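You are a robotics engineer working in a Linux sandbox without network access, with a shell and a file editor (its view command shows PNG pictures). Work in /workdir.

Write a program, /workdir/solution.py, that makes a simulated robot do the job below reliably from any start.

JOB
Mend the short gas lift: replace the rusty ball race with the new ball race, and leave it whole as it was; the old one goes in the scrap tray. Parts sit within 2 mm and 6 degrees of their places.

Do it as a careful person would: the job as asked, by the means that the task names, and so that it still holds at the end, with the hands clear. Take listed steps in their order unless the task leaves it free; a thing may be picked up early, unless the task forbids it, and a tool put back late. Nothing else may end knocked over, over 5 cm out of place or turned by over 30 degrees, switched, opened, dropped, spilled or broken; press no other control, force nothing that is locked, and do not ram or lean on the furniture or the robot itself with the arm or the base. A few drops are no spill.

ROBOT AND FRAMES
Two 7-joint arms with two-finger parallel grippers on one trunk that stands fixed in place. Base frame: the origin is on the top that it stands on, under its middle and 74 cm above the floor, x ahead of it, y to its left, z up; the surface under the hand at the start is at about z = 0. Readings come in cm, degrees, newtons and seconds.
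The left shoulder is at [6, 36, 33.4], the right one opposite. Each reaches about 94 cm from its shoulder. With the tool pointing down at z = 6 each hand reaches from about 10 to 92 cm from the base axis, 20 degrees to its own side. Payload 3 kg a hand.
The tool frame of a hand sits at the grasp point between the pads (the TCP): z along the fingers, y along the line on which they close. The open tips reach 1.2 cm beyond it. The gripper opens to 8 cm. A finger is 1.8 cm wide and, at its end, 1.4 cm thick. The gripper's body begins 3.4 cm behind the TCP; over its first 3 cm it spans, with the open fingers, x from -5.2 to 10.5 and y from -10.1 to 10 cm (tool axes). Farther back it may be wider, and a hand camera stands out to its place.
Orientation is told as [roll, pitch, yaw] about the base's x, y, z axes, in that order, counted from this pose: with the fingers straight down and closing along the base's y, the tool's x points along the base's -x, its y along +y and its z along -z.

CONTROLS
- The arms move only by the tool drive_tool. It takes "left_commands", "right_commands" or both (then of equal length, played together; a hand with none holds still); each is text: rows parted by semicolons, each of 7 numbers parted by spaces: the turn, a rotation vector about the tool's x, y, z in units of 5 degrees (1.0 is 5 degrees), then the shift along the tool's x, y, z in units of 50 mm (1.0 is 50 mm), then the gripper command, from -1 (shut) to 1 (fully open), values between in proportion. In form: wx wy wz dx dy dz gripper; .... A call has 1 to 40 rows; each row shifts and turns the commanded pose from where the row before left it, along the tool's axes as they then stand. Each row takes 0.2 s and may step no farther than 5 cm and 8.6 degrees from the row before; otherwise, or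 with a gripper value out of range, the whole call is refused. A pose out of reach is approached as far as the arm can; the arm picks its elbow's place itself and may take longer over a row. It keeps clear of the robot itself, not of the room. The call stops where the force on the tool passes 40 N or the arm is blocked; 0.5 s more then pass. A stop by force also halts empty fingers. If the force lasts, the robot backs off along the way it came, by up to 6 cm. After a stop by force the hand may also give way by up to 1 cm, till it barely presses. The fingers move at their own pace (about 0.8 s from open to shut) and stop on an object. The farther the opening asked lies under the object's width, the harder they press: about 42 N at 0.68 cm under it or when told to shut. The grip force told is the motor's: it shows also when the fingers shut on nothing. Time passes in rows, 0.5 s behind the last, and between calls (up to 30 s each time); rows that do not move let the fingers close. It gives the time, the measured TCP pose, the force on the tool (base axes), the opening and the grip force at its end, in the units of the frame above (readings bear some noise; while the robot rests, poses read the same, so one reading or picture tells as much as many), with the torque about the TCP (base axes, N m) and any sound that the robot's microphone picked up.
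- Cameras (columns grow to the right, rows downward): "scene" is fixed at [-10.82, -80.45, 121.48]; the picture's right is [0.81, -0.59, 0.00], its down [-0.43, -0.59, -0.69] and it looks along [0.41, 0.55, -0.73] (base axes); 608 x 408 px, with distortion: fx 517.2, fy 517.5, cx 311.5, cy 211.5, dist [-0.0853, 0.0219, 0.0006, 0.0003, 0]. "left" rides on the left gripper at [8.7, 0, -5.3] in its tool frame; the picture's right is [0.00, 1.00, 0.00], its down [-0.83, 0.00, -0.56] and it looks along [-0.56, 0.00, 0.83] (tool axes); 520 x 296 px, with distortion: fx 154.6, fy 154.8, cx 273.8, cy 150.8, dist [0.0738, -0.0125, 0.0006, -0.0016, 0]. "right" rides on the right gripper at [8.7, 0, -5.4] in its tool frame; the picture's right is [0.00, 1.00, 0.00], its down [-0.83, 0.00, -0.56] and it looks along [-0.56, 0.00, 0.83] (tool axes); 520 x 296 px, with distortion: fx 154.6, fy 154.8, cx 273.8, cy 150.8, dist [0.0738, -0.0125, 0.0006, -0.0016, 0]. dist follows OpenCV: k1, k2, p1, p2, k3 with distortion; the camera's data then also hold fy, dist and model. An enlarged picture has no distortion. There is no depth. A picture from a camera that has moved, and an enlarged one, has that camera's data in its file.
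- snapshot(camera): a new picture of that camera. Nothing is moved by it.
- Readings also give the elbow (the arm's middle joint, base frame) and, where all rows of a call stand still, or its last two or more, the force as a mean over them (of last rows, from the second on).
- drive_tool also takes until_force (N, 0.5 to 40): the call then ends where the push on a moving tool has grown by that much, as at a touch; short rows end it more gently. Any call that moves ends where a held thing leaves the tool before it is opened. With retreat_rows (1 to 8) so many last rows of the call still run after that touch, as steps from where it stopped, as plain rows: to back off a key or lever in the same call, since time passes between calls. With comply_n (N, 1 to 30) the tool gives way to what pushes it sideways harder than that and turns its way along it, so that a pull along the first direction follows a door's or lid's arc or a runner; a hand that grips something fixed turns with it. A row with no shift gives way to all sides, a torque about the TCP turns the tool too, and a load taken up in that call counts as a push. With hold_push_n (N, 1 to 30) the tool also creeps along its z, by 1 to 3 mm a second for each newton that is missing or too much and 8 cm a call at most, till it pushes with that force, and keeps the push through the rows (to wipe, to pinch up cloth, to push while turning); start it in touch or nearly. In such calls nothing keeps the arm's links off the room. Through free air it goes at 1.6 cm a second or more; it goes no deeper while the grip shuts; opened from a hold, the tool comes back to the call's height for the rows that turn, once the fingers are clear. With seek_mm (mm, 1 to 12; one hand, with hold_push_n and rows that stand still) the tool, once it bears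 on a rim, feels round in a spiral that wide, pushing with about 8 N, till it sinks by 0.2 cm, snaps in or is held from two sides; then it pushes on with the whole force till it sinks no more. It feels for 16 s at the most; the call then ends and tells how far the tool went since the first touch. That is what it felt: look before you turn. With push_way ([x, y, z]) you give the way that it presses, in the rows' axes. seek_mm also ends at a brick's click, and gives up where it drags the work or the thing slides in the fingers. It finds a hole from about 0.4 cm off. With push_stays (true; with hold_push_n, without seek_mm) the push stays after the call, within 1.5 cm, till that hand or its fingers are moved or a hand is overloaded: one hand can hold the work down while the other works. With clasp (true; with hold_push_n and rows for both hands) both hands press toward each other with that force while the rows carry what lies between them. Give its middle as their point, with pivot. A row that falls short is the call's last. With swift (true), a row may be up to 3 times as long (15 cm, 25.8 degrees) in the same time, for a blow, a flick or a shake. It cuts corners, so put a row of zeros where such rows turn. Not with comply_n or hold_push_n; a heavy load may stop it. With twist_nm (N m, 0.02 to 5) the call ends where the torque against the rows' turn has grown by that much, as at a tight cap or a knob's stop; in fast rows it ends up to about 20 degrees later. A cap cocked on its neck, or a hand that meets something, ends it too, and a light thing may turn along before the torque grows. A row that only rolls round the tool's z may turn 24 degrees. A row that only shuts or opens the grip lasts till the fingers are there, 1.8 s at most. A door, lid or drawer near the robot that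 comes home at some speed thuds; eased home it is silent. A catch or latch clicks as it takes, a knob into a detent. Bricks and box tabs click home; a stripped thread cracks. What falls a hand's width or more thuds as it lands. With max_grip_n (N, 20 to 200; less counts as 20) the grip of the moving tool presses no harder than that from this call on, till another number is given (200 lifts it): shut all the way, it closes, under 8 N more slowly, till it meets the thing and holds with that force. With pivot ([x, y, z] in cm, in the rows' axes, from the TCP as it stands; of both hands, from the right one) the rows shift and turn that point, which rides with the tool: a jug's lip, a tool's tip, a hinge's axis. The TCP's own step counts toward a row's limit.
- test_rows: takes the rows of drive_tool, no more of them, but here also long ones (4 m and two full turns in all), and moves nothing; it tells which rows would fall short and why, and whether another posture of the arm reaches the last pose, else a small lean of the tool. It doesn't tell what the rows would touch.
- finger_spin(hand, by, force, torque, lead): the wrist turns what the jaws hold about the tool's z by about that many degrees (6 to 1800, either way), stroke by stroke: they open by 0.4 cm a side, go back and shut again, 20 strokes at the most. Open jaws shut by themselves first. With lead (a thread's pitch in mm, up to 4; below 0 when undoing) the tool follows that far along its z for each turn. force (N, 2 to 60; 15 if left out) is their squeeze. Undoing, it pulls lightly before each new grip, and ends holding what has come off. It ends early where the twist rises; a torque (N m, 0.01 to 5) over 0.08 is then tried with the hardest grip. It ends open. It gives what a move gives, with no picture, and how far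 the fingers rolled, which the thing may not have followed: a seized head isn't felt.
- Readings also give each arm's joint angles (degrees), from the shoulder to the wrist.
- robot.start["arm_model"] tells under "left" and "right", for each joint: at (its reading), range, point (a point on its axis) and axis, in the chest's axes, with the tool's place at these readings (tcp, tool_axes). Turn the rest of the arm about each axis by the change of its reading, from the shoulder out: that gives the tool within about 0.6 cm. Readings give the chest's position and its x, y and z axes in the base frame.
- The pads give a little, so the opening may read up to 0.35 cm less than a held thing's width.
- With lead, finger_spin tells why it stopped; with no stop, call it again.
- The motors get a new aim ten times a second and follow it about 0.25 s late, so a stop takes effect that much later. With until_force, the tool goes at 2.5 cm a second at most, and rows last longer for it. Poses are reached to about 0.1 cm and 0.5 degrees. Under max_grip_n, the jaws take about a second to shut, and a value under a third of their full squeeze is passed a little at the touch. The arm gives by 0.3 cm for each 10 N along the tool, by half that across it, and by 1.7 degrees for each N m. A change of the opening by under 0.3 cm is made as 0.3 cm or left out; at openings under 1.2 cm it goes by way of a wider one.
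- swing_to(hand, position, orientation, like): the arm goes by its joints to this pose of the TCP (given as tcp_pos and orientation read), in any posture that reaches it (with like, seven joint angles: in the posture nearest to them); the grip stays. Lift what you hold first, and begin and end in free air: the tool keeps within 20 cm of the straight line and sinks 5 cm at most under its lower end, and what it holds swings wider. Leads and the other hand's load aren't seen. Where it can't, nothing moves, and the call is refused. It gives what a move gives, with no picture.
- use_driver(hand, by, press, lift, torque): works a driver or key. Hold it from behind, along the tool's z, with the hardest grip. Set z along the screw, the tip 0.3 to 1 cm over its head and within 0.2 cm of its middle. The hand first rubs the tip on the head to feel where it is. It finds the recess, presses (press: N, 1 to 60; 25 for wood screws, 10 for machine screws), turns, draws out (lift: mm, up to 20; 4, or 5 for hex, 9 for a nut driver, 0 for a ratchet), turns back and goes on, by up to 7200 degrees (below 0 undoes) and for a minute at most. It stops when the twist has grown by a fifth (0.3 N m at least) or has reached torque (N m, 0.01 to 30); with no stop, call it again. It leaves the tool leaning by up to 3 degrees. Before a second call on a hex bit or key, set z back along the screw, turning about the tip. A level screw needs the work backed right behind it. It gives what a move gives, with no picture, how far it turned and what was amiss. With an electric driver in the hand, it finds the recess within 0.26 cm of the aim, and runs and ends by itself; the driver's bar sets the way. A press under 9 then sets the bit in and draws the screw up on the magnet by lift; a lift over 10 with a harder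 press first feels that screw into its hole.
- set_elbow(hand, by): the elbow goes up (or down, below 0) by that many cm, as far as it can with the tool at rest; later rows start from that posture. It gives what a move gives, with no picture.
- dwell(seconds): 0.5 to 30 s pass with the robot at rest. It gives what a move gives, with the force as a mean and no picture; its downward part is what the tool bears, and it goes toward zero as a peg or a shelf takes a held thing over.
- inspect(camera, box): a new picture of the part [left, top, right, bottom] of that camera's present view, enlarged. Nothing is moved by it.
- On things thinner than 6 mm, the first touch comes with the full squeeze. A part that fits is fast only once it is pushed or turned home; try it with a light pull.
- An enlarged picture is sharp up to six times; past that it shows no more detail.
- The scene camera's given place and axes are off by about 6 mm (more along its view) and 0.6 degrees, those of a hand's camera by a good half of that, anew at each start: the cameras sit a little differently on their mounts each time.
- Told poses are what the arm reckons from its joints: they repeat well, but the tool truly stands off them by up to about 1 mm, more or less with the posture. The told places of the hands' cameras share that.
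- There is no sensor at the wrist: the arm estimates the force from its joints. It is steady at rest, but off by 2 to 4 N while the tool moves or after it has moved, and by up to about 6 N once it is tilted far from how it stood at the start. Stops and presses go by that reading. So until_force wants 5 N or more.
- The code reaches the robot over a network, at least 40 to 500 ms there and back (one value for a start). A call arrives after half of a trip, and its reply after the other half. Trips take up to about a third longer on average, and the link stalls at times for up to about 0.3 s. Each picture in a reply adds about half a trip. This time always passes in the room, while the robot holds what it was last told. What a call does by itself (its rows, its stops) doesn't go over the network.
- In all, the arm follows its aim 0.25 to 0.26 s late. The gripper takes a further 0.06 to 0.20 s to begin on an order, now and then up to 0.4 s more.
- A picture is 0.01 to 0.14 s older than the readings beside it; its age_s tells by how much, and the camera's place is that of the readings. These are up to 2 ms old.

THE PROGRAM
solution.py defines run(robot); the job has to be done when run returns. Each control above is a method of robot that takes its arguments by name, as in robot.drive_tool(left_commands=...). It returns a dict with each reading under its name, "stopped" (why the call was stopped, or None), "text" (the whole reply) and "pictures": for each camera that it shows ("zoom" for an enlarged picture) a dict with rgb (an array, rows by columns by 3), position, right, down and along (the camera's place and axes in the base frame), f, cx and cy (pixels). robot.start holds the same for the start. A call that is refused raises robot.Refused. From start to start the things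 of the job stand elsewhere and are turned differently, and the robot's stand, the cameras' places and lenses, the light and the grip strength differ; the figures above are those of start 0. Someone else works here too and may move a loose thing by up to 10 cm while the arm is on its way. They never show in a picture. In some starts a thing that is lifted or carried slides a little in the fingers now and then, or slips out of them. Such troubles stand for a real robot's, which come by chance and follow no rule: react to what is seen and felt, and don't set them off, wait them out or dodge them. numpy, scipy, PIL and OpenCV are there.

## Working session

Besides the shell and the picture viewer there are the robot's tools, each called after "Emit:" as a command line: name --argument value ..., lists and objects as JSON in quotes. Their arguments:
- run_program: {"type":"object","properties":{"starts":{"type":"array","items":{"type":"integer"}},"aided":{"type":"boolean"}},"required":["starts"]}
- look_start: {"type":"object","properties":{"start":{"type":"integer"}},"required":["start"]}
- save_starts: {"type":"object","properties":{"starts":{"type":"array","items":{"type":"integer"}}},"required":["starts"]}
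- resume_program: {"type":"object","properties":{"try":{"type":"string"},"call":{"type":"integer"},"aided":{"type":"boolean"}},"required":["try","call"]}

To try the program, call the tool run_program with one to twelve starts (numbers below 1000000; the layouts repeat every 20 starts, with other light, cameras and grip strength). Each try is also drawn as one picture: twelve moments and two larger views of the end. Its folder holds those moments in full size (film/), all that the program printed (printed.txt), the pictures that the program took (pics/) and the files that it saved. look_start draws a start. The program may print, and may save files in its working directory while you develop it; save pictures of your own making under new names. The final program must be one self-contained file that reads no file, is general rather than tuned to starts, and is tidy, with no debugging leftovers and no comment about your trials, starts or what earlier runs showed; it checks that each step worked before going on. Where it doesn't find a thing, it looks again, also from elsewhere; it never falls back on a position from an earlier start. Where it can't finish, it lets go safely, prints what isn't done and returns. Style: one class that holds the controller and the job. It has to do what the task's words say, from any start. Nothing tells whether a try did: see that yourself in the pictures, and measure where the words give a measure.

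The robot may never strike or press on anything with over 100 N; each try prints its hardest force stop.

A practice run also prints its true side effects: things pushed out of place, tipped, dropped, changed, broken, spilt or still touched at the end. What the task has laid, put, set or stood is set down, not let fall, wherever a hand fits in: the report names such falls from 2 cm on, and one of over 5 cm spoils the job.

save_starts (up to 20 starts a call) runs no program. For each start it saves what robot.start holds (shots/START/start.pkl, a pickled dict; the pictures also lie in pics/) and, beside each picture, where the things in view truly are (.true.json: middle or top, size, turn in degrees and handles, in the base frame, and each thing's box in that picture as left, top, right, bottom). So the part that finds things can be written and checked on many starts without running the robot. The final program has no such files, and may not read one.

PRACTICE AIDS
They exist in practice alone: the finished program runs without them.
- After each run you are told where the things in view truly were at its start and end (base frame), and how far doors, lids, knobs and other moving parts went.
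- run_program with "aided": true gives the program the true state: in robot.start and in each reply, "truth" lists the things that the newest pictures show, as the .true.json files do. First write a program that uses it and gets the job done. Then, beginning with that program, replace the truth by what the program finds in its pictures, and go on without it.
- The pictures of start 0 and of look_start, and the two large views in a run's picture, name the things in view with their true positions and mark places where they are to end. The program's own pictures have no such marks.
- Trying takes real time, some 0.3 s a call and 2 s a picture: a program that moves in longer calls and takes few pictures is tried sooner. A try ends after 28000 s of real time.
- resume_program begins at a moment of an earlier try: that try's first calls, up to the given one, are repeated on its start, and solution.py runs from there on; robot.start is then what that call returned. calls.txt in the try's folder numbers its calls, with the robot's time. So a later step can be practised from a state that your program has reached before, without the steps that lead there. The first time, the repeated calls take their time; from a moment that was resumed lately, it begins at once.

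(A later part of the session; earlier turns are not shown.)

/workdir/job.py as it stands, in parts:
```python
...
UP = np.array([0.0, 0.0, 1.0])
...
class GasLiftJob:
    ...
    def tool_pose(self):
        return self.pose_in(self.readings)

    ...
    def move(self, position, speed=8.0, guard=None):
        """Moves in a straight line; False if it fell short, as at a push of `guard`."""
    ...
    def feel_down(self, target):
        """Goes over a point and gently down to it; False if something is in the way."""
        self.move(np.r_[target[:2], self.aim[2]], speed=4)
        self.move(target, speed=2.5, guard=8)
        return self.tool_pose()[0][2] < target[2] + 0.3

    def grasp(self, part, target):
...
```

View /workdir/runs/032_start19/film.png

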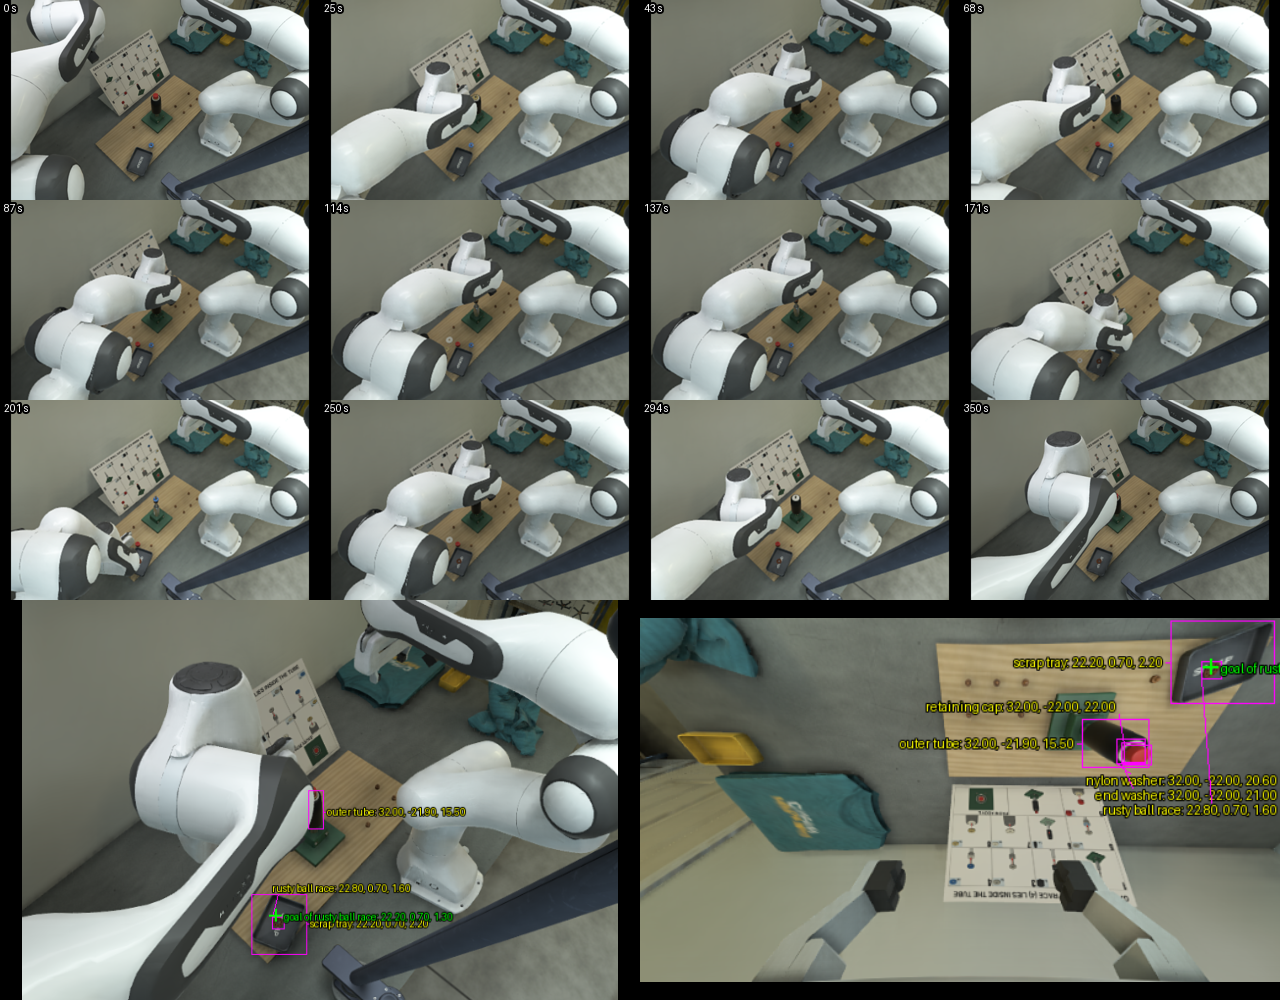

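```bash
cd /workdir && cat > merits.py <<'EOF'
import re,sys,glob,collections,numpy as np
D=collections.defaultdict(list)
for pat in sys.argv[1:]:
  for f in sorted(glob.glob('runs/%s*/printed.txt'%pat)):
    for l in open(f):
        m=re.search(r'fit (v\d+) ([a-z ]+) \[([^\]]*)\] (\[[^\]]*\])? ?merit ([\d.]+) met ([\d.]+) (?:ERR \[([^\]]*)\])?',l)
        if m and 'nofit' not in l:
            c=np.array(m[3].split(),float); e=np.array(m[7].split(),float) if m[7] else np.full(3,np.nan)
            kind='held' if m[4] and c[2]>22 else 'rod' if c[2]>12 else 'loose'
            D[m[2],kind].append((float(m[5]),f.split('/')[1],m[1],e))
for k in sorted(D):
    v=sorted(D[k],key=lambda x:x[0]); E=np.array([x[3] for x in v])
    print(k,len(v),'min',[(x[0],x[1][4:],x[2]) for x in v[:2]],'med',v[len(v)//2][0],'maxerr',np.nanmax(abs(E),0) if np.isfinite(E).any() else '')
EOF
python merits.py 032; grep -v '^$' runs/032_start5/printed.txt | sed -n '/^t=31[0-9]/,/^t=34[0-9]/p' | cut -c1-200
```

```text
('end washer', 'held') 4 min [(1.23, 'start15', 'v068'), (1.34, 'start19', 'v067')] med 1.41 maxerr [0.1  0.06 0.12]
('end washer', 'loose') 15 min [(1.5, 'start15', 'v064'), (1.58, 'start15', 'v018')] med 1.62 maxerr [0.19 0.23 0.18]
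('end washer', 'rod') 12 min [(1.19, 'start5', 'v012'), (1.23, 'start15', 'v069')] med 1.27 maxerr [0.05 0.12 0.11]
('lower thrust washer', 'rod') 8 min [(1.19, 'start15', 'v033'), (1.19, 'start15', 'v039')] med 1.22 maxerr [0.05 0.07 0.12]
('new ball race', 'held') 4 min [(1.16, 'start15', 'v044'), (1.33, 'start8', 'v043')] med 1.34 maxerr [0.15 0.04 0.14]
('new ball race', 'loose') 16 min [(1.53, 'start15', 'v043'), (1.54, 'start5', 'v042')] med 1.61 maxerr [0.24 0.26 0.23]
('new ball race', 'rod') 4 min [(1.09, 'start15', 'v045'), (1.14, 'start5', 'v044')] med 1.17 maxerr [0.05 0.1  0.13]
('nylon washer', 'held') 4 min [(1.23, 'start8', 'v061'), (1.28, 'start15', 'v062')] med 1.3 maxerr [0.08 0.11 0.08]
('nylon washer', 'loose') 16 min [(1.55, 'start15', 'v022'), (1.57, 'start15', 'v061')] med 1.64 maxerr [0.26 0.18 0.22]
('nylon washer', 'rod') 13 min [(1.47, 'start19', 'v016'), (1.51, 'start8', 'v016')] med 1.55 maxerr [0.04 0.1  0.06]
('outer tube', 'held') 4 min [(1.41, 'start8', 'v055'), (1.42, 'start5', 'v062')] med 1.54 maxerr [0.06 0.04 0.06]
('outer tube', 'loose') 18 min [(1.35, 'start15', 'v026'), (1.36, 'start5', 'v051')] med 1.45 maxerr [0.31 0.16 0.38]
('outer tube', 'rod') 44 min [(0.9, 'start19', 'v074'), (0.9, 'start5', 'v011')] med 1.14 maxerr [0.06 0.11 0.27]
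('retaining cap', 'held') 4 min [(1.29, 'start15', 'v074'), (1.32, 'start19', 'v073')] med 1.46 maxerr [0.1  0.1  0.12]
('retaining cap', 'loose') 16 min [(1.2, 'start15', 'v073'), (1.27, 'start19', 'v072')] med 1.58 maxerr [0.29 0.19 0.5 ]
('retaining cap', 'rod') 12 min [(1.5, 'start15', 'v011'), (1.53, 'start15', 'v075')] med 1.63 maxerr [0.29 0.12 0.23]
('rusty ball race', 'loose') 8 min [(1.39, 'start15', 'v076'), (1.4, 'start15', 'v037')] med 1.5 maxerr [0.19 0.3  0.27]
('rusty ball race', 'rod') 8 min [(1.0, 'start15', 'v032'), (1.01, 'start8', 'v028')] med 1.04 maxerr [0.19 0.07 0.18]
('scrap tray', 'loose') 20 min [(1.51, 'start8', 'v035'), (1.55, 'start15', 'v036')] med 1.71 maxerr [0.72 0.4  1.11]
('upper thrust washer', 'held') 4 min [(1.25, 'start8', 'v049'), (1.3, 'start15', 'v050')] med 1.32 maxerr [0.15 0.05 0.11]
('upper thrust washer', 'loose') 16 min [(1.39, 'start19', 'v048'), (1.42, 'start5', 'v048')] med 1.51 maxerr [0.27 0.23 0.34]
('upper thrust washer', 'rod') 14 min [(1.08, 'start19', 'v024'), (1.18, 'start15', 'v028')] med 1.23 maxerr [0.18 0.2  0.15]
t=312.5 #182 drive [41.14, 21.52, 13.41] [-0.2, 0.1, 0.0] F [-0.8, 0.0, 2.7] w 6.17 q 22 -5 0 160 1 25 22  
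t=312.5   nofit v054 outer tube score 0.07 met -1.00
t=314.9 #184 drive [41.1, 21.53, 15.4] [-0.2, 0.0, 0.0] F [0.3, 0.0, 0.4] w 6.17 q 22 -8 0 160 0 28 22  
t=316.7 #185 drive [41.04, 21.57, 26.49] [-0.2, 0.0, 0.0] F [-0.8, 0.6, 2.0] w 6.17 q 22 -25 1 155 0 50 22  
t=319.2 #186 swing [32.0, -17.01, 26.42] [0.1, -0.1, -0.1] F [-0.8, -0.5, 1.4] w 6.17 q 62 11 2 114 -1 54 64  
t=319.2   nofit v055 lower thrust washer score 0.35 met 0.46
t=319.2   fit v055 upper thrust washer [ 32.04 -17.05  20.04]  merit 1.22 met 0.77 ERR [ 0.04 -0.05  0.04] tilt 0
t=323.3 #188 swing [41.16, 21.45, 26.48] [0.1, -0.1, -0.1] F [-0.2, -0.2, 1.5] w 6.17 q 23 -24 -1 154 -1 50 23  
t=323.3   nofit v056 outer tube score 0.02 met -1.00
t=326.1 #190 swing [39.08, 21.49, 26.45] [0.1, -0.1, -0.1] F [0.2, -0.9, 0.0] w 6.17 q 24 -28 0 158 0 50 24  
t=326.1   scan v057 outer tube 0.55 [48.  22.7  5.9] [0. 0. 1.] 6.8s
t=326.1   fit v058 outer tube [48.85 22.84  4.92] [-0.003 -0.002  1.   ] merit 1.59 met 0.89 ERR [ 0.25  0.04 -0.08] tilt 0
t=335.9 #194 drive [39.09, 21.49, 26.46] [0.1, -0.1, -0.1] F [0.2, -0.9, 0.0] w 6.17 q 24 -28 0 158 0 50 24  
t=337.6 #195 swing [48.89, 22.87, 26.46] [0.1, 0.1, -0.1] F [-0.7, 0.0, 0.5] w 6.17 q 17 -12 0 143 0 49 17  
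t=339.6 #196 drive [48.9, 22.83, 19.97] [0.1, -0.1, -0.1] F [-1.0, -0.5, 2.2] w 6.17 q 17 -5 0 146 0 38 17  
t=339.6   fit v060 outer tube [48.75 22.85  4.86] [-0.001 -0.004  1.   ] merit 1.59 met 0.91 ERR [ 0.15  0.05 -0.14] tilt 0
t=342.4 #198 drive [48.74, 22.9, 13.5] [0.1, -0.1, -0.1] F [-0.7, 0.5, 2.1] w 6.17 q 16 4 1 148 0 28 17  
```

```bash
cd /workdir && python - <<'EOF'
s=open('job.py').read()
s=s.replace('''        self.move(target, speed=2.5, guard=8)
        return self.tool_pose()[0][2] < target[2] + 0.3
''','''        if self.move(target + 0.4 * UP, speed=2.5, guard=8):
            self.move(target, speed=0.7, guard=8)
        return self.tool_pose()[0][2] < target[2] + 0.3
''')
open('job.py','w').write(s)
EOF
cat job.py dbg.py > solution.py; python -c "import solution"
```

```text
(no output)
```

Emit:
run_program --starts '[100,101,103,104,107,110,111,113,114,116,117,118]' --aided true

```text
start 100: the program ran to its end; ended at 435 s after 303 calls; force stops 1, the hardest at 40 N; side effects: none; picture: runs/033_start100/film.png
truly, at the start (base frame, cm): new ball race middle [24.0, -9.0, 2.0], turned -90.0 degrees; outer tube middle [32.0, -22.0, 15.5], turned -90.0 degrees; nylon washer middle [32.0, -22.0, 20.6], turned -90.0 degrees; end washer middle [32.0, -22.0, 21.0], turned -90.0 degrees; retaining cap middle [32.0, -22.0, 22.0], turned -90.0 degrees; lift scrap top [35.0, 0.0, 1.3], turned -90.0 degrees; gas lift leaflet middle [60.6, -16.2, 13.3], turned -87.0 degrees; scrap tray middle [35.0, 0.0, 2.2], turned -90.0 degrees
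truly, at the end (base frame, cm): outer tube middle [32.0, -22.0, 15.5], turned -90.0 degrees; nylon washer middle [32.0, -22.0, 20.6], turned -62.0 degrees; end washer middle [32.0, -22.0, 21.0], turned -90.0 degrees; retaining cap middle [32.0, -22.0, 22.0], turned -90.0 degrees; rusty ball race middle [35.3, 0.1, 1.6], turned -90.0 degrees; lift scrap top [35.0, 0.0, 1.3], turned -90.0 degrees; scrap tray middle [35.0, 0.0, 2.2], turned -90.0 degrees

start 101: the program ran to its end; ended at 394 s after 287 calls; force stops 0; side effects: none; picture: runs/033_start101/film.png
truly, at the start (base frame, cm): new ball race middle [24.0, -9.0, 2.0], turned -90.0 degrees; outer tube middle [32.0, -22.0, 15.5], turned -90.0 degrees; nylon washer middle [32.0, -22.0, 20.6], turned -90.0 degrees; end washer middle [32.0, -22.0, 21.0], turned -90.0 degrees; retaining cap middle [32.0, -22.0, 22.0], turned -90.0 degrees; lift scrap top [35.0, 0.0, 1.3], turned -90.0 degrees
truly, at the end (base frame, cm): outer tube middle [32.0, -22.0, 15.5], turned -90.0 degrees; nylon washer middle [32.0, -22.0, 20.6], turned -83.0 degrees; end washer middle [32.0, -22.0, 21.0], turned -90.0 degrees; retaining cap middle [32.0, -22.0, 22.0], turned -90.0 degrees; rusty ball race middle [35.4, 0.1, 1.6], turned -90.0 degrees; lift scrap top [35.0, 0.0, 1.3], turned -90.0 degrees; scrap tray middle [35.0, 0.0, 2.2], turned -90.0 degrees

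start 103: the program ran to its end; ended at 393 s after 269 calls; force stops 0; side effects: none; picture: runs/033_start103/film.png
truly, at the start (base frame, cm): new ball race middle [24.0, -9.0, 2.0], turned -90.0 degrees; outer tube middle [32.0, -22.0, 15.5], turned -90.0 degrees; nylon washer middle [32.0, -22.0, 20.6], turned -90.0 degrees; end washer middle [32.0, -22.0, 21.0], turned -90.0 degrees; retaining cap middle [32.0, -22.0, 22.0], turned -90.0 degrees; lift scrap top [35.0, 0.0, 1.3], turned -90.0 degrees; scrap tray middle [35.0, 0.0, 2.2], turned -90.0 degrees
truly, at the end (base frame, cm): rubber bumper middle [32.0, -22.0, 18.5], turned -90.0 degrees; thrust washer middle [32.0, -22.0, 20.0], turned -91.0 degrees; outer tube middle [38.9, 20.0, 5.0], turned -90.0 degrees; nylon washer middle [26.0, 5.5, 1.1], turned -76.0 degrees; end washer middle [22.5, 2.1, 1.1], turned -90.0 degrees; retaining cap middle [24.9, -2.0, 1.7], turned -90.0 degrees; rusty ball race middle [35.4, 0.0, 1.6], turned -103.0 degrees; lift scrap top [35.0, 0.0, 1.3], turned -90.0 degrees

start 104: the program ran to its end; ended at 741 s after 479 calls; force stops 0; side effects: lift shim on the floor; picture: runs/033_start104/film.png
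truly, at the start (base frame, cm): new ball race middle [24.0, -9.0, 2.0], turned -90.0 degrees; outer tube middle [32.0, -22.0, 15.5], turned -90.0 degrees; nylon washer middle [32.0, -22.0, 20.6], turned -90.0 degrees; end washer middle [32.0, -22.0, 21.0], turned -90.0 degrees; retaining cap middle [32.0, -22.0, 22.0], turned -90.0 degrees; lift scrap top [35.0, 0.0, 1.3], turned -90.0 degrees
truly, at the end (base frame, cm): outer tube middle [32.0, -22.0, 15.5], turned -90.0 degrees; nylon washer middle [-37.4, -4.0, -73.8], turned 133.0 degrees; end washer middle [21.6, -4.1, 1.1], turned -93.0 degrees; retaining cap middle [25.4, -2.0, 1.7], turned -90.0 degrees; rusty ball race middle [35.4, 0.0, 1.6], turned -90.0 degrees; lift scrap top [35.0, 0.0, 1.3], turned -90.0 degrees; scrap tray middle [35.0, 0.0, 2.2], turned -90.0 degrees

start 107: the program ran to its end; ended at 313 s after 252 calls; force stops 0; side effects: none; picture: runs/033_start107/film.png
truly, at the start (base frame, cm): new ball race middle [24.0, -4.0, 2.0], turned -90.0 degrees; outer tube middle [32.0, -17.0, 15.5], turned -90.0 degrees; nylon washer middle [32.0, -17.0, 20.6], turned -90.0 degrees; end washer middle [32.0, -17.0, 21.0], turned -90.0 degrees; retaining cap middle [32.0, -17.0, 22.0], turned -90.0 degrees; lift scrap top [35.0, 5.0, 1.3], turned -90.0 degrees; gas lift leaflet middle [57.9, -27.4, 13.3], turned -89.0 degrees
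truly, at the end (base frame, cm): outer tube middle [32.0, -17.0, 15.5], turned -90.0 degrees; nylon washer middle [32.0, -17.0, 20.6], turned -123.0 degrees; end washer middle [22.4, 7.0, 1.1], turned -90.0 degrees; retaining cap middle [24.9, 3.0, 1.7], turned -90.0 degrees; rusty ball race middle [35.4, 5.1, 1.6], turned -90.0 degrees; lift scrap top [35.0, 5.0, 1.3], turned -90.0 degrees; gas lift leaflet middle [57.9, -27.4, 13.3], turned -89.0 degrees

start 110: the program ran to its end; ended at 366 s after 281 calls; force stops 0; side effects: none; picture: runs/033_start110/film.png
truly, at the start (base frame, cm): new ball race middle [24.0, -4.0, 2.0], turned -90.0 degrees; outer tube middle [32.0, -17.0, 15.5], turned -90.0 degrees; nylon washer middle [32.0, -17.0, 20.6], turned -90.0 degrees; end washer middle [32.0, -17.0, 21.0], turned -90.0 degrees; retaining cap middle [32.0, -17.0, 22.0], turned -90.0 degrees; lift scrap top [35.0, 5.0, 1.3], turned -90.0 degrees; gas lift leaflet middle [59.6, -26.5, 13.3], turned -87.0 degrees
truly, at the end (base frame, cm): new ball race middle [32.0, -17.0, 19.6], turned -90.0 degrees; outer tube middle [32.0, -17.1, 15.5], turned -90.0 degrees; nylon washer middle [32.0, -17.0, 20.6], turned -87.0 degrees; end washer middle [32.0, -17.0, 21.0], turned -86.0 degrees; retaining cap middle [32.0, -17.0, 22.0], turned -90.0 degrees; rusty ball race middle [35.4, 5.0, 1.6], turned -90.0 degrees; lift scrap top [35.0, 5.0, 1.3], turned -90.0 degrees; scrap tray middle [35.0, 5.0, 2.2], turned -90.0 degrees; gas lift leaflet middle [59.6, -26.5, 13.3], turned -87.0 degrees

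start 111: the program ran to its end; ended at 378 s after 281 calls; force stops 0; side effects: none; picture: runs/033_start111/film.png
truly, at the start (base frame, cm): new ball race middle [24.0, -9.0, 2.0], turned -90.0 degrees; outer tube middle [32.0, -22.0, 15.5], turned -90.0 degrees; nylon washer middle [32.0, -22.0, 20.6], turned -90.0 degrees; end washer middle [32.0, -22.0, 21.0], turned -90.0 degrees; retaining cap middle [32.0, -22.0, 22.0], turned -90.0 degrees; lift scrap top [35.0, 0.0, 1.3], turned -90.0 degrees; gas lift leaflet middle [60.8, -30.6, 13.3], turned -86.0 degrees
truly, at the end (base frame, cm): new ball race middle [32.0, -22.0, 19.6], turned -90.0 degrees; outer tube middle [32.0, -22.0, 15.5], turned -90.0 degrees; nylon washer middle [32.0, -22.0, 20.6], turned -90.0 degrees; end washer middle [32.0, -22.0, 21.0], turned -90.0 degrees; retaining cap middle [32.0, -22.0, 22.0], turned -90.0 degrees; rusty ball race middle [35.4, 0.0, 1.6], turned -90.0 degrees; lift scrap top [35.0, 0.0, 1.3], turned -90.0 degrees; gas lift leaflet middle [60.8, -30.6, 13.3], turned -86.0 degrees; scrap tray middle [35.0, 0.0, 2.2], turned -90.0 degrees

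start 113: the program ran to its end; ended at 446 s after 281 calls; force stops 0; side effects: none; picture: runs/033_start113/film.png
truly, at the start (base frame, cm): new ball race middle [24.0, -9.0, 2.0], turned -90.0 degrees; outer tube middle [32.0, -22.0, 15.5], turned -90.0 degrees; nylon washer middle [32.0, -22.0, 20.6], turned -90.0 degrees; end washer middle [32.0, -22.0, 21.0], turned -90.0 degrees; retaining cap middle [32.0, -22.0, 22.0], turned -90.0 degrees; lift scrap top [35.0, 0.0, 1.3], turned -90.0 degrees
truly, at the end (base frame, cm): outer tube middle [32.0, -22.0, 15.5], turned -88.0 degrees; nylon washer middle [32.0, -22.0, 20.6], turned -85.0 degrees; end washer middle [32.0, -22.1, 21.0], turned -90.0 degrees; retaining cap middle [32.0, -22.0, 22.0], turned -90.0 degrees; rusty ball race middle [35.4, -0.1, 1.6], turned -90.0 degrees; lift scrap top [35.0, 0.0, 1.3], turned -90.0 degrees; scrap tray middle [35.0, 0.0, 2.2], turned -90.0 degrees

start 114: the program ran to its end; ended at 363 s after 281 calls; force stops 0; side effects: none; picture: runs/033_start114/film.png
truly, at the start (base frame, cm): outer tube middle [32.0, -12.0, 15.5], turned -90.0 degrees; nylon washer middle [32.0, -12.0, 20.6], turned -90.0 degrees; end washer middle [32.0, -12.0, 21.0], turned -90.0 degrees; retaining cap middle [32.0, -12.0, 22.0], turned -90.0 degrees; lift scrap top [32.9, 4.1, 1.3], turned -98.0 degrees
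truly, at the end (base frame, cm): outer tube middle [32.0, -12.1, 15.5], turned -90.0 degrees; nylon washer middle [32.0, -12.0, 20.6], turned -121.0 degrees; end washer middle [32.0, -12.0, 21.0], turned -90.0 degrees; retaining cap middle [32.0, -12.0, 22.0], turned -90.0 degrees; rusty ball race middle [33.3, 4.0, 1.6], turned -90.0 degrees; lift scrap top [32.9, 4.1, 1.3], turned -98.0 degrees; scrap tray middle [32.9, 4.1, 2.2], turned -98.0 degrees; clamped gas spring middle [32.0, -12.0, 11.6], turned -90.0 degrees

start 116: the program ran to its end; ended at 379 s after 301 calls; force stops 0; side effects: none; picture: runs/033_start116/film.png
truly, at the start (base frame, cm): new ball race middle [24.0, -9.0, 2.0], turned -90.0 degrees; outer tube middle [32.0, -22.0, 15.5], turned -90.0 degrees; nylon washer middle [32.0, -22.0, 20.6], turned -90.0 degrees; end washer middle [32.0, -22.0, 21.0], turned -90.0 degrees; retaining cap middle [32.0, -22.0, 22.0], turned -90.0 degrees; lift scrap top [35.0, 0.0, 1.3], turned -90.0 degrees
truly, at the end (base frame, cm): outer tube middle [32.0, -22.0, 15.5], turned -90.0 degrees; nylon washer middle [32.0, -22.0, 20.6], turned -124.0 degrees; end washer middle [32.0, -22.0, 21.0], turned -89.0 degrees; retaining cap middle [32.0, -22.0, 22.0], turned -90.0 degrees; rusty ball race middle [35.4, -0.1, 1.6], turned -90.0 degrees; lift scrap top [35.0, -0.3, 1.3], turned -90.0 degrees; scrap tray middle [35.0, -0.3, 2.2], turned -90.0 degrees

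start 117: the program ran to its end; ended at 411 s after 280 calls; force stops 0; side effects: none; picture: runs/033_start117/film.png
truly, at the start (base frame, cm): new ball race middle [24.0, -9.0, 2.0], turned -90.0 degrees; outer tube middle [32.0, -22.0, 15.5], turned -90.0 degrees; nylon washer middle [32.0, -22.0, 20.6], turned -90.0 degrees; end washer middle [32.0, -22.0, 21.0], turned -90.0 degrees; retaining cap middle [32.0, -22.0, 22.0], turned -90.0 degrees; lift scrap top [35.0, 0.0, 1.3], turned -90.0 degrees
truly, at the end (base frame, cm): outer tube middle [32.1, -21.9, 15.5], turned -90.0 degrees; nylon washer middle [32.0, -22.0, 20.6], turned -88.0 degrees; end washer middle [32.0, -22.0, 21.0], turned -90.0 degrees; retaining cap middle [32.0, -22.0, 22.0], turned -90.0 degrees; rusty ball race middle [35.4, 0.0, 1.6], turned -90.0 degrees; lift scrap top [35.0, 0.0, 1.3], turned -90.0 degrees; scrap tray middle [35.0, 0.0, 2.2], turned -90.0 degrees

start 118: the program ran to its end; ended at 395 s after 304 calls; force stops 0; side effects: none; picture: runs/033_start118/film.png
truly, at the start (base frame, cm): new ball race middle [24.0, -9.0, 2.0], turned -90.0 degrees; outer tube middle [32.0, -22.0, 15.5], turned -90.0 degrees; nylon washer middle [32.0, -22.0, 20.6], turned -90.0 degrees; end washer middle [32.0, -22.0, 21.0], turned -90.0 degrees; retaining cap middle [32.0, -22.0, 22.0], turned -90.0 degrees; lift scrap top [35.0, 0.0, 1.3], turned -90.0 degrees; gas lift leaflet middle [60.0, -31.4, 13.3], turned -85.0 degrees
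truly, at the end (base frame, cm): outer tube middle [32.0, -22.0, 15.5], turned -90.0 degrees; nylon washer middle [32.0, -22.0, 20.6], turned -45.0 degrees; end washer middle [32.0, -22.0, 21.0], turned -90.0 degrees; retaining cap middle [32.0, -22.0, 22.0], turned -90.0 degrees; rusty ball race middle [35.4, 0.0, 1.6], turned -90.0 degrees; lift scrap top [35.0, 0.0, 1.3], turned -90.0 degrees; scrap tray middle [35.0, 0.0, 2.2], turned -90.0 degrees; gas lift leaflet middle [60.0, -31.4, 13.3], turned -85.0 degrees
```

```bash
cd /workdir && cat > lg.sh <<'EOF'
#!/bin/bash
# lg.sh RUN : the noteworthy lines of a run
for d in runs/$1*; do echo "== $d"; grep -v '^$' $d/printed.txt | grep -v ' fit v\| drive .* q [-0-9 ]* *\({.*}\)\? *\(TOUCH\)\? *\(heard: pop\|heard: snap\)\?$\| swing .* q [-0-9 ]*$\|is on the rod\|^Done\|nofit\|calibrated True\|scan v00[579]' | sed 's/stopped in row [0-9]* (left hand)://; s/; the commanded pose is now the measured one//' | cut -c1-200; done
EOF
./lg.sh 033
```

```text
== runs/033_start100
t=130.2 #87 drive [41.53, 16.0, 9.22] [0.0, 0.0, 0.0] F [1.1, -1.1, -1.7] w 4.79 q 28 7 1 155 0 18 30 {'until_force': 6}  the force on the tool passed its limit at 40 N (the readings are from after th
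t=290.5   scan v057 outer tube 0.55 [46.6 16.2  6. ] [0. 0. 1.] 4.2s
== runs/033_start101
t=133.8 SWEEP
== runs/033_start103
t=57.5 #46 drive [22.51, 2.01, 15.28] [0.1, 0.1, 0.0] F [0.7, 0.4, 0.1] w 0.0 q 60 -8 4 160 2 28 63   the held thing left the tool heard: thud
The end washer has slipped out of the fingers.
Stopping, as the outer tube could not be set down.
Not done: put the lift together with the new race.
Not done: press the cap home.
Not done: check that the rusty race is still in the tray.
== runs/033_start104
t=76.9 #64 swing [30.98, -15.48, 27.15] [-0.5, -0.3, 0.1] F [-0.4, 1.3, 0.3] w 0.0 q 62 8 2 118 0 53 64  stopped (left hand): the held thing left the tool heard: thud
t=77.7 #65 drive [30.97, -15.58, 27.08] [-0.5, -0.2, 0.1] F [-0.6, 0.5, -0.3] w 0.0 q 62 8 3 118 0 53 64   heard: thud, thud
The nylon washer has slipped out of the fingers.
t=257.4   scan v058 nylon washer 0.31 [22.6  1.7  1. ] [0. 0. 1.] 0.4s
t=259.3   scan v060 nylon washer 0.23 [ 40.8 -26.1   1. ] [0. 0. 1.] 0.4s
t=261.7   scan v062 nylon washer 0.47 [22.5  1.4  1. ] [0. 0. 1.] 0.3s
t=264.5   scan v064 nylon washer 0.38 [ 53.4 -29.4   1. ] [0. 0. 1.] 0.7s
t=267.0   scan v066 nylon washer 0.35 [53.4 -0.8  1. ] [0. 0. 1.] 0.7s
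t=269.7   scan v068 nylon washer 0.55 [22.6  1.5  1. ] [0. 0. 1.] 0.3s
t=289.3   scan v074 nylon washer 0.5 [22.5  1.5  1. ] [0. 0. 1.] 0.4s
t=291.1   scan v076 nylon washer 0.49 [22.5  1.4  1. ] [0. 0. 1.] 0.2s
t=293.5   scan v078 nylon washer 0.58 [22.6  1.5  1. ] [0. 0. 1.] 0.3s
t=333.7   scan v085 nylon washer 0.52 [22.5  1.6  1. ] [0. 0. 1.] 0.5s
t=335.8   scan v087 nylon washer 0.47 [22.7  1.4  1. ] [0. 0. 1.] 0.3s
t=338.1   scan v089 nylon washer 0.55 [22.6  1.5  1. ] [0. 0. 1.] 0.2s
t=392.1   scan v099 nylon washer 0.51 [22.4  1.6  1. ] [0. 0. 1.] 0.2s
t=394.0   scan v101 nylon washer 0.48 [22.5  1.4  1. ] [0. 0. 1.] 0.2s
t=396.2   scan v103 nylon washer 0.55 [22.6  1.5  1. ] [0. 0. 1.] 0.2s
t=436.4   scan v110 nylon washer 0.58 [21.9 -4.1  1. ] [0. 0. 1.] 0.2s
t=462.6   scan v116 nylon washer 0.54 [21.8 -4.1  1. ] [0. 0. 1.] 0.2s
t=492.5   scan v122 nylon washer 0.52 [21.9 -4.2  1. ] [0. 0. 1.] 0.2s
t=494.0   scan v124 nylon washer 0.44 [22.  -4.1  1. ] [0. 0. 1.] 0.2s
t=526.2   scan v130 nylon washer 0.56 [21.8 -4.1  1. ] [0. 0. 1.] 0.3s
t=527.9   scan v132 nylon washer 0.46 [21.8 -4.2  1. ] [0. 0. 1.] 0.2s
t=530.0   scan v134 nylon washer 0.6 [21.9 -4.   1. ] [0. 0. 1.] 0.3s
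t=612.3   scan v148 nylon washer 0.54 [21.9 -4.1  1. ] [0. 0. 1.] 0.2s
t=613.8   scan v150 nylon washer 0.46 [21.8 -4.2  1. ] [0. 0. 1.] 0.2s
t=616.1   scan v152 nylon washer 0.59 [21.9 -4.   1. ] [0. 0. 1.] 0.3s
Stopping, as the hand cannot get to [22. -4.  0.].
Not done: put the lift together with the new race.
Not done: press the cap home.
Not done: check that the rusty race is still in the tray.
== runs/033_start107
t=291.0   scan v064 end washer 0.0 [ 10.3 -13.1   1.1] [0. 0. 1.] 0.1s
t=292.4   scan v065 end washer 0.0 [17.9 -8.1  1.1] [0. 0. 1.] 0.0s
t=294.0   scan v066 end washer 0.0 [ 15.9 -26.1   1.1] [0. 0. 1.] 0.1s
t=296.1   scan v067 end washer 0.0 [33.9 -4.1  1.1] [0. 0. 1.] 0.1s
t=298.4   scan v068 end washer 0.0 [ 33.9 -22.1   1.1] [0. 0. 1.] 0.1s
t=301.0   scan v069 end washer 0.0 [29.9 11.9  1.1] [0. 0. 1.] 0.0s
t=304.5   scan v070 end washer 0.0 [ 17.1 -44.    1.1] [0. 0. 1.] 0.1s
t=307.4   scan v071 end washer 0.0 [ 47.9 -10.1   1.1] [0. 0. 1.] 0.1s
t=307.4 REFUSED swing_to [ 44.  -22.   26.5] [0. 0. 0.] it found no way there; nothing moved
t=307.4 REFUSED swing_to [ 44.  -22.   26.5] [0. 0. 0.] it found no way there; nothing moved
t=309.8   scan v072 end washer 0.0 [47.9  9.9  1.1] [0. 0. 1.] 0.1s
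Stopping, as the end washer was not found.
Not done: put the lift together with the new race.
Not done: press the cap home.
Not done: check that the rusty race is still in the tray.
== runs/033_start110
== runs/033_start111
== runs/033_start113
== runs/033_start114
== runs/033_start116
t=313.1   scan v069 end washer 0.0 [ 10.6 -18.5   1. ] [0. 0. 1.] 0.0s
t=314.6   scan v070 end washer 0.64 [20.9 -4.6  1. ] [0. 0. 1.] 0.0s
== runs/033_start117
== runs/033_start118
t=294.3   scan v063 nylon washer 0.74 [21.9  6.4  1. ] [0. 0. 1.] 0.3s
```

```bash
cd /workdir && cat > sh.sh <<'EOF'
#!/bin/bash
# sh.sh DIR T0 T1 : log lines between two times
awk -v a=$2 -v b=$3 '/^t=/{t=substr($1,3)+0} t>=a && t<=b && NF' runs/$1/printed.txt | sed 's/stopped in row [0-9]* (left hand)://; s/; the commanded pose is now the measured one//; s/until_force/uf/' | cut -c1-${4:-190}
EOF
chmod +x sh.sh; ./sh.sh 033_start103 255 400 | head -90
```

```text
t=255.5 #191 drive [41.58, 16.02, 9.39] [0.0, -0.1, -0.2] F [0.5, -0.9, 0.3] w 6.19 q 29 7 0 155 0 19 29 {'uf': 8} 
t=256.8 #192 drive [41.58, 15.98, 8.99] [0.0, -0.1, -0.2] F [0.8, -0.9, 0.7] w 6.19 q 29 8 0 155 0 18 30 {'uf': 8} 
t=258.5 #193 drive [41.57, 15.99, 8.97] [0.0, -0.1, -0.2] F [0.9, -1.0, 0.7] w 4.79 q 29 8 0 155 0 18 29  
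t=259.8 #194 drive [41.56, 16.0, 11.06] [-0.1, -0.2, -0.2] F [0.5, -1.5, -0.5] w 4.86 q 29 4 0 155 0 21 29  
t=262.0 #195 drive [41.54, 16.07, 34.35] [0.1, -0.1, -0.2] F [0.4, -1.4, -3.7] w 4.54 q 28 -25 1 143 0 62 29  
t=264.3 #196 swing [32.08, -22.03, 34.29] [0.0, -0.1, -0.2] F [-0.1, -1.0, -0.9] w 4.54 q 65 15 1 97 0 68 66  
t=264.3   fit v055 outer tube [ 32.18 -22.09  29.29] [0.004 0.011 1.   ] merit 0.93 met 0.53 ERR [0.18 0.01 0.99] tilt 1
t=265.8 #198 drive [31.9, -22.03, 32.97] [0.0, -0.2, -0.2] F [-0.1, -0.5, -0.2] w 4.54 q 65 15 1 99 -1 66 66  
t=271.6 #199 drive [32.02, -21.97, 21.44] [0.0, -0.2, -0.2] F [1.9, -0.9, -1.6] w 4.54 q 64 22 2 106 -1 52 66 {'uf': 6} TOUCH
t=272.8 #200 drive [32.02, -21.99, 21.44] [0.0, -0.1, -0.2] F [0.7, -0.9, -1.6] w 4.54 q 64 22 2 106 -1 52 66 {'uf': 9} TOUCH
t=274.1 #201 drive [32.02, -21.99, 21.43] [0.0, -0.2, -0.2] F [0.9, -1.3, -2.3] w 4.54 q 64 22 2 106 -1 52 66 {'uf': 12} TOUCH
t=275.5 #202 drive [32.02, -21.99, 21.43] [0.0, -0.2, -0.2] F [0.3, -1.5, -2.0] w 4.54 q 64 22 2 106 -1 52 66 {'uf': 15} TOUCH
t=276.7 #203 drive [31.88, -21.96, 23.43] [0.0, -0.2, -0.2] F [-0.7, -1.1, -2.5] w 4.54 q 64 20 2 106 -1 54 67  
t=278.1 #204 drive [31.96, -21.91, 34.25] [0.1, -0.1, -0.2] F [0.4, -2.2, -2.3] w 4.54 q 63 15 3 98 -1 68 66  
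t=278.1   fit v056 outer tube [ 32.1  -21.95  29.26] [-0.012  0.003  1.   ] merit 0.93 met 0.50 ERR [ 0.1  -0.05  0.96] tilt 2
t=279.7 #206 drive [31.97, -21.94, 32.97] [0.0, -0.2, -0.2] F [1.3, -1.4, -1.0] w 4.54 q 63 15 3 99 -1 66 66  
t=285.4 #207 drive [32.01, -21.96, 21.43] [0.0, -0.2, -0.2] F [1.0, -0.7, -2.1] w 4.54 q 62 22 4 106 -2 52 67 {'uf': 6} TOUCH
t=286.6 #208 drive [32.01, -21.97, 21.41] [0.0, -0.2, -0.2] F [0.6, -0.2, -2.3] w 4.54 q 62 22 4 106 -2 52 67 {'uf': 9} TOUCH
t=287.9 #209 drive [32.02, -21.98, 21.41] [0.0, -0.1, -0.2] F [1.0, 0.0, -2.2] w 4.54 q 62 22 4 106 -2 52 67 {'uf': 12} TOUCH
t=289.3 #210 drive [32.02, -22.0, 21.4] [0.0, -0.2, -0.2] F [1.8, -0.7, -0.3] w 4.54 q 62 22 4 106 -2 51 67 {'uf': 15} TOUCH
t=290.6 #211 drive [32.02, -21.99, 23.42] [0.0, -0.2, -0.2] F [-0.2, -1.6, -2.8] w 4.54 q 62 21 4 106 -2 54 67  
t=292.0 #212 drive [31.97, -21.94, 34.32] [0.1, -0.1, -0.2] F [-0.6, -1.1, -2.3] w 4.54 q 62 15 5 97 -2 68 67  
t=292.0   fit v057 outer tube [ 32.05 -21.96  29.34] [0.004 0.001 1.   ] merit 0.95 met 0.53 ERR [ 0.15 -0.06  0.94] tilt 1
t=293.6 #214 drive [31.97, -21.95, 33.03] [0.0, -0.2, -0.2] F [-1.0, -1.7, -1.3] w 4.54 q 61 15 5 99 -2 66 67  
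t=299.3 #215 drive [32.01, -21.99, 21.42] [0.0, -0.2, -0.2] F [0.9, -0.8, -0.4] w 4.54 q 61 22 5 106 -3 52 68 {'uf': 6} TOUCH
t=300.6 #216 drive [32.01, -21.97, 21.41] [0.0, -0.2, -0.2] F [0.4, -0.6, -0.8] w 4.54 q 61 22 5 106 -3 52 68 {'uf': 9} TOUCH
t=301.9 #217 drive [32.01, -21.99, 21.41] [0.0, -0.1, -0.2] F [0.2, -0.4, -1.7] w 4.54 q 61 22 5 106 -3 52 68 {'uf': 12} TOUCH
t=303.3 #218 drive [32.01, -21.98, 21.41] [0.0, -0.1, -0.2] F [0.3, -0.2, -2.1] w 4.54 q 61 22 6 106 -3 52 68 {'uf': 15} TOUCH
t=304.6 #219 drive [31.97, -21.96, 23.44] [0.0, -0.1, -0.2] F [0.2, -0.5, -1.8] w 4.54 q 61 21 6 106 -3 54 67  
t=306.0 #220 drive [31.94, -21.93, 34.33] [0.1, -0.1, -0.2] F [0.0, -0.5, -2.7] w 4.54 q 60 15 7 97 -2 68 67  
t=309.2 #222 swing [41.5, 17.03, 34.35] [0.0, -0.1, 0.0] F [-1.1, -1.5, -1.3] w 4.54 q 27 -26 1 144 0 62 28  
t=312.8 #223 drive [41.54, 17.0, 11.72] [-0.1, -0.1, 0.0] F [-0.3, 0.2, -1.4] w 4.54 q 26 2 2 156 0 22 28  
t=314.3 #224 drive [41.56, 16.98, 11.01] [-0.1, 0.0, 0.0] F [0.0, -0.4, -0.6] w 4.54 q 26 3 2 156 0 21 28 {'uf': 6} TOUCH
t=315.6 #225 drive [41.54, 17.03, 12.97] [-0.1, -0.1, 0.0] F [-0.6, -1.3, -2.0] w 4.54 q 26 -1 2 156 0 25 28  
t=317.8 #226 drive [41.43, 17.06, 34.27] [0.0, 0.0, 0.0] F [-0.3, -1.4, -2.4] w 4.54 q 25 -26 3 144 1 62 27  
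t=319.2 #228 swing [43.53, 16.06, 34.34] [0.0, 0.0, 0.0] F [-1.2, 0.0, -2.4] w 4.54 q 29 -22 -1 140 0 62 28  
t=322.9 #229 drive [43.54, 16.0, 11.7] [-0.1, -0.1, 0.0] F [0.4, -1.8, -1.7] w 4.54 q 28 4 0 152 0 24 28  
t=324.4 #230 drive [43.55, 16.0, 10.97] [0.0, 0.0, 0.0] F [-0.1, -1.5, -2.7] w 4.54 q 28 6 0 152 0 22 28 {'uf': 6} TOUCH
t=325.6 #231 drive [43.46, 16.03, 12.99] [-0.1, 0.0, 0.0] F [0.0, -0.5, -1.7] w 4.54 q 27 2 1 152 0 26 28  
t=328.0 #232 drive [43.51, 16.01, 34.38] [0.0, 0.0, 0.0] F [0.0, -1.7, -3.1] w 4.54 q 27 -22 1 140 1 62 28  
t=329.4 #234 swing [39.02, 18.01, 34.34] [0.0, 0.0, 0.0] F [1.5, -1.1, -2.7] w 4.54 q 27 -31 2 148 1 64 28  
t=333.1 #235 drive [39.0, 18.05, 11.67] [-0.1, 0.0, 0.0] F [-0.2, -0.8, -2.2] w 4.54 q 27 -2 2 161 0 21 28  
t=334.6 #236 drive [39.07, 18.01, 10.98] [-0.1, 0.0, 0.0] F [0.6, -0.9, -1.9] w 4.54 q 27 0 2 161 0 20 28 {'uf': 6} TOUCH
t=335.9 #237 drive [38.98, 17.97, 12.98] [-0.1, -0.1, 0.0] F [0.9, -1.3, -0.7] w 4.54 q 27 -4 2 161 0 24 28  
t=338.3 #238 drive [38.96, 17.99, 34.3] [0.0, 0.0, 0.0] F [0.3, -1.7, -0.7] w 4.54 q 26 -31 2 148 1 64 28  
t=339.5 #240 swing [41.03, 19.49, 34.34] [0.0, -0.1, 0.0] F [-0.6, -0.4, -0.9] w 4.54 q 25 -29 0 146 0 63 25  
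t=343.1 #241 drive [41.01, 19.51, 11.72] [-0.1, -0.1, 0.0] F [0.3, -1.0, -1.2] w 4.54 q 24 0 2 159 0 22 25  
t=344.7 #242 drive [41.06, 19.48, 10.94] [-0.1, 0.0, 0.0] F [0.2, -0.4, -0.9] w 4.54 q 24 1 2 159 0 20 25 {'uf': 6} TOUCH
Stopping, as the outer tube could not be set down.
Not done: put the lift together with the new race.
Not done: press the cap home.
Not done: check that the rusty race is still in the tray.
t=345.9 #243 drive [40.98, 19.5, 12.93] [-0.1, 0.0, 0.0] F [-1.0, -0.1, -1.4] w 4.54 q 24 -3 2 159 0 24 25  
t=348.9 #244 drive [40.96, 19.49, 34.28] [0.0, -0.1, 0.0] F [0.5, -1.9, -1.7] w 4.54 q 23 -29 2 146 1 63 24  
t=350.3 #246 swing [43.47, 18.48, 34.23] [0.0, 0.0, 0.0] F [-0.6, -1.9, -2.0] w 4.54 q 23 -24 2 142 1 62 24  
t=353.9 #247 drive [43.53, 18.51, 11.62] [-0.1, -0.1, 0.0] F [0.8, -0.8, -1.1] w 4.54 q 22 3 3 154 0 23 25  
t=355.5 #248 drive [43.6, 18.5, 10.95] [-0.1, -0.1, 0.0] F [0.9, -0.5, -1.5] w 4.54 q 22 4 3 154 -1 22 25 {'uf': 6} TOUCH
t=356.8 #249 drive [43.48, 18.48, 12.92] [-0.1, -0.1, 0.0] F [-0.2, -0.2, -2.8] w 4.54 q 22 1 4 154 0 25 25  
t=359.0 #250 drive [43.46, 18.51, 34.33] [0.0, 0.0, 0.0] F [0.0, 0.1, -2.1] w 4.54 q 21 -24 4 142 2 62 24  
t=360.5 #252 swing [45.55, 14.94, 34.26] [-0.1, -0.1, 0.0] F [0.2, -0.1, -1.5] w 4.54 q 29 -18 0 136 0 61 28  
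t=364.1 #253 drive [45.59, 15.0, 11.56] [-0.1, -0.1, 0.0] F [0.4, -0.1, -0.6] w 4.54 q 28 8 0 148 0 25 28  
t=365.7 #254 drive [45.58, 15.04, 10.92] [-0.1, -0.1, 0.0] F [0.1, -0.9, 0.4] w 4.54 q 27 9 0 148 0 24 28 {'uf': 6} TOUCH
t=367.0 #255 drive [45.47, 14.98, 12.97] [-0.1, -0.1, 0.0] F [0.4, -0.8, -2.6] w 4.54 q 27 5 1 148 0 27 28  
t=369.2 #256 drive [45.46, 15.01, 34.34] [0.0, 0.0, 0.0] F [0.1, -1.4, -2.6] w 4.54 q 26 -18 1 136 0 62 28  
t=370.9 #258 swing [35.99, 18.03, 34.27] [-0.1, -0.1, 0.0] F [1.3, -0.5, -1.2] w 4.54 q 31 -36 0 152 0 65 31  
t=374.6 #259 drive [36.07, 18.01, 11.61] [-0.1, -0.1, 0.0] F [0.5, -0.5, -1.6] w 4.54 q 30 -5 1 165 0 20 31  
t=376.1 #260 drive [36.05, 17.99, 10.93] [-0.1, -0.1, 0.0] F [-0.8, 0.2, -1.1] w 4.54 q 30 -4 1 165 0 18 31 {'uf': 6} TOUCH
t=377.3 #261 drive [35.99, 18.04, 12.93] [-0.1, -0.1, 0.0] F [-0.5, -0.6, -2.4] w 4.54 q 30 -8 1 165 0 23 31  
t=379.6 #262 drive [35.98, 18.05, 34.35] [0.0, 0.0, 0.0] F [-0.1, -0.8, -3.2] w 4.54 q 29 -37 2 151 1 65 30  
t=381.0 #264 swing [39.01, 20.06, 34.3] [0.0, 0.0, 0.1] F [-0.8, -1.9, -1.1] w 4.54 q 25 -33 1 149 0 64 26  
t=384.6 #265 drive [39.05, 19.99, 11.65] [-0.1, -0.1, 0.0] F [-0.3, -1.4, -2.3] w 4.54 q 24 -3 2 162 0 20 26  
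t=386.2 #266 drive [39.08, 19.99, 10.94] [0.0, -0.1, 0.0] F [-0.2, -2.3, -2.5] w 4.54 q 24 -1 2 162 0 19 26 {'uf': 6} TOUCH
t=387.2 #267 drive [39.03, 19.95, 10.92] [-0.1, 0.0, 0.0] F [-0.4, -2.1, -0.7] w 4.54 q 24 -1 2 162 0 19 26 {'uf': 6} TOUCH
t=388.5 #268 drive [39.03, 19.95, 10.91] [-0.1, 0.0, 0.0] F [-0.1, -1.6, -0.2] w 7.99 q 24 -1 2 162 0 19 26  
t=393.3 #269 drive [38.96, 19.99, 44.18] [-0.1, -0.1, 0.0] F [0.2, -1.4, -0.1] w 7.99 q 24 -35 1 136 1 79 25  
```

```bash
cd /workdir && ./sh.sh 033_start107 30 62 | grep -v drive; ./sh.sh 033_start107 280 293; ./sh.sh 033_start100 122 136 300
```

```text
t=34.9   fit v014 retaining cap [24.97  3.01  1.56]  merit 1.60 met 0.91 ERR [ 0.07  0.01 -0.14] tilt 0
t=40.1 #34 swing [32.02, -17.02, 26.43] [0.1, -0.1, 0.1] F [-0.3, 1.5, -1.3] w 3.4 q 62 11 2 114 0 54 64  
t=40.1   fit v015 outer tube [ 31.97 -16.92  15.5 ]  merit 1.09 met 0.71 ERR [-0.03 -0.02 -0.  ] tilt 0
t=40.1   fit v015 end washer [ 31.99 -16.93  20.98]  merit 1.21 met 0.82 ERR [-0.01  0.07 -0.02] tilt 0
t=48.9   fit v016 outer tube [ 31.97 -16.95  15.49]  merit 1.17 met 0.76 ERR [-0.03  0.05 -0.01] tilt 0
t=48.9   fit v016 nylon washer [ 31.96 -16.94  20.67]  merit 1.50 met 0.86 ERR [-0.04 -0.04  0.07] tilt 0
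t=51.7 #45 swing [22.5, 7.05, 26.57] [0.0, -0.2, 0.1] F [-0.9, -1.8, -0.6] w 2.64 q 58 -34 2 162 1 52 59  
t=60.2   fit v018 end washer [22.43  7.02  1.09]  merit 1.54 met 0.97 ERR [ 0.03  0.02 -0.01] tilt 0
t=280.5 #223 drive [31.97, -17.0, 24.37] [0.0, 0.0, -0.2] F [0.6, -0.5, 0.1] w 3.2 q 62 13 2 116 0 52 64  
t=283.3 #224 drive [31.97, -17.03, 21.79] [0.0, 0.0, -0.1] F [1.2, -0.1, 1.1] w 3.2 q 62 15 2 117 -1 48 64 {'uf': 6} TOUCH
t=284.3 #225 drive [31.97, -17.02, 21.78] [0.0, 0.0, -0.1] F [1.2, -0.1, 0.5] w 4.56 q 62 15 2 117 -1 48 64  
t=285.6 #226 drive [31.96, -16.99, 25.31] [0.0, 0.0, -0.1] F [1.8, -1.3, -0.4] w 4.56 q 62 12 2 115 -1 53 64  
t=286.6 #227 drive [31.96, -17.0, 26.47] [0.0, 0.0, -0.1] F [0.7, -0.7, -0.9] w 4.56 q 62 11 2 114 0 54 64  
t=287.4 #228 drive [31.96, -17.0, 26.46] [0.0, 0.0, -0.2] F [0.6, -0.7, -0.9] w 4.56 q 62 11 2 114 0 54 64  
t=287.4   fit v062 outer tube [ 31.98 -17.02  15.48]  merit 1.19 met 0.77 ERR [-0.02 -0.02 -0.02] tilt 0
t=287.4   fit v062 nylon washer [ 31.92 -17.01  20.67]  merit 1.52 met 0.85 ERR [-0.08 -0.01  0.07] tilt 0
t=290.1 #230 swing [22.44, 7.0, 26.49] [-0.1, 0.0, -0.1] F [0.0, 0.3, 1.1] w 4.56 q 60 -34 1 162 1 52 60  
t=290.1   nofit v063 end washer score 0.00 met -1.00
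t=291.0 #232 swing [20.42, 7.02, 26.56] [0.0, -0.1, -0.1] F [1.2, -0.2, -0.9] w 4.56 q 61 -36 3 163 2 53 62  
t=291.0   scan v064 end washer 0.0 [ 10.3 -13.1   1.1] [0. 0. 1.] 0.1s
t=292.4 #234 swing [28.0, 11.97, 26.52] [-0.1, 0.1, -0.2] F [-0.8, -0.5, -0.5] w 4.56 q 49 -36 -1 163 -1 53 48  
t=292.4   scan v065 end washer 0.0 [17.9 -8.1  1.1] [0. 0. 1.] 0.0s
t=123.8 #85 swing [41.47, 16.01, 34.45] [0.1, 0.1, 0.0] F [-0.1, 0.4, -1.4] w 4.79 q 30 -25 0 142 0 63 30  
t=127.5 #86 drive [41.55, 15.96, 11.68] [-0.1, 0.0, 0.0] F [0.2, 0.9, 0.2] w 4.79 q 28 2 1 155 0 23 29  
t=130.2 #87 drive [41.53, 16.0, 9.22] [0.0, 0.0, 0.0] F [1.1, -1.1, -1.7] w 4.79 q 28 7 1 155 0 18 30 {'uf': 6}  the force on the tool passed its limit at 40 N (the readings are from after the stop); the commande
t=131.3 #88 drive [41.49, 16.02, 9.21] [0.0, 0.0, 0.0] F [0.6, 0.2, 0.4] w 6.0 q 28 7 1 155 0 18 30  
t=132.9 #89 drive [41.44, 16.01, 13.67] [0.0, 0.0, 0.0] F [0.1, -0.6, 1.1] w 6.0 q 28 -1 1 155 0 26 29  
t=132.9   fit v026 outer tube [41.53 16.04  4.97] [ 0.    -0.006  1.   ] merit 1.44 met 0.80 ERR [ 0.03  0.04 -0.03] tilt 0
t=134.8 #91 drive [41.45, 16.02, 15.76] [0.0, 0.0, 0.0] F [0.6, -0.3, 0.1] w 6.0 q 28 -5 1 155 0 30 29  
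```

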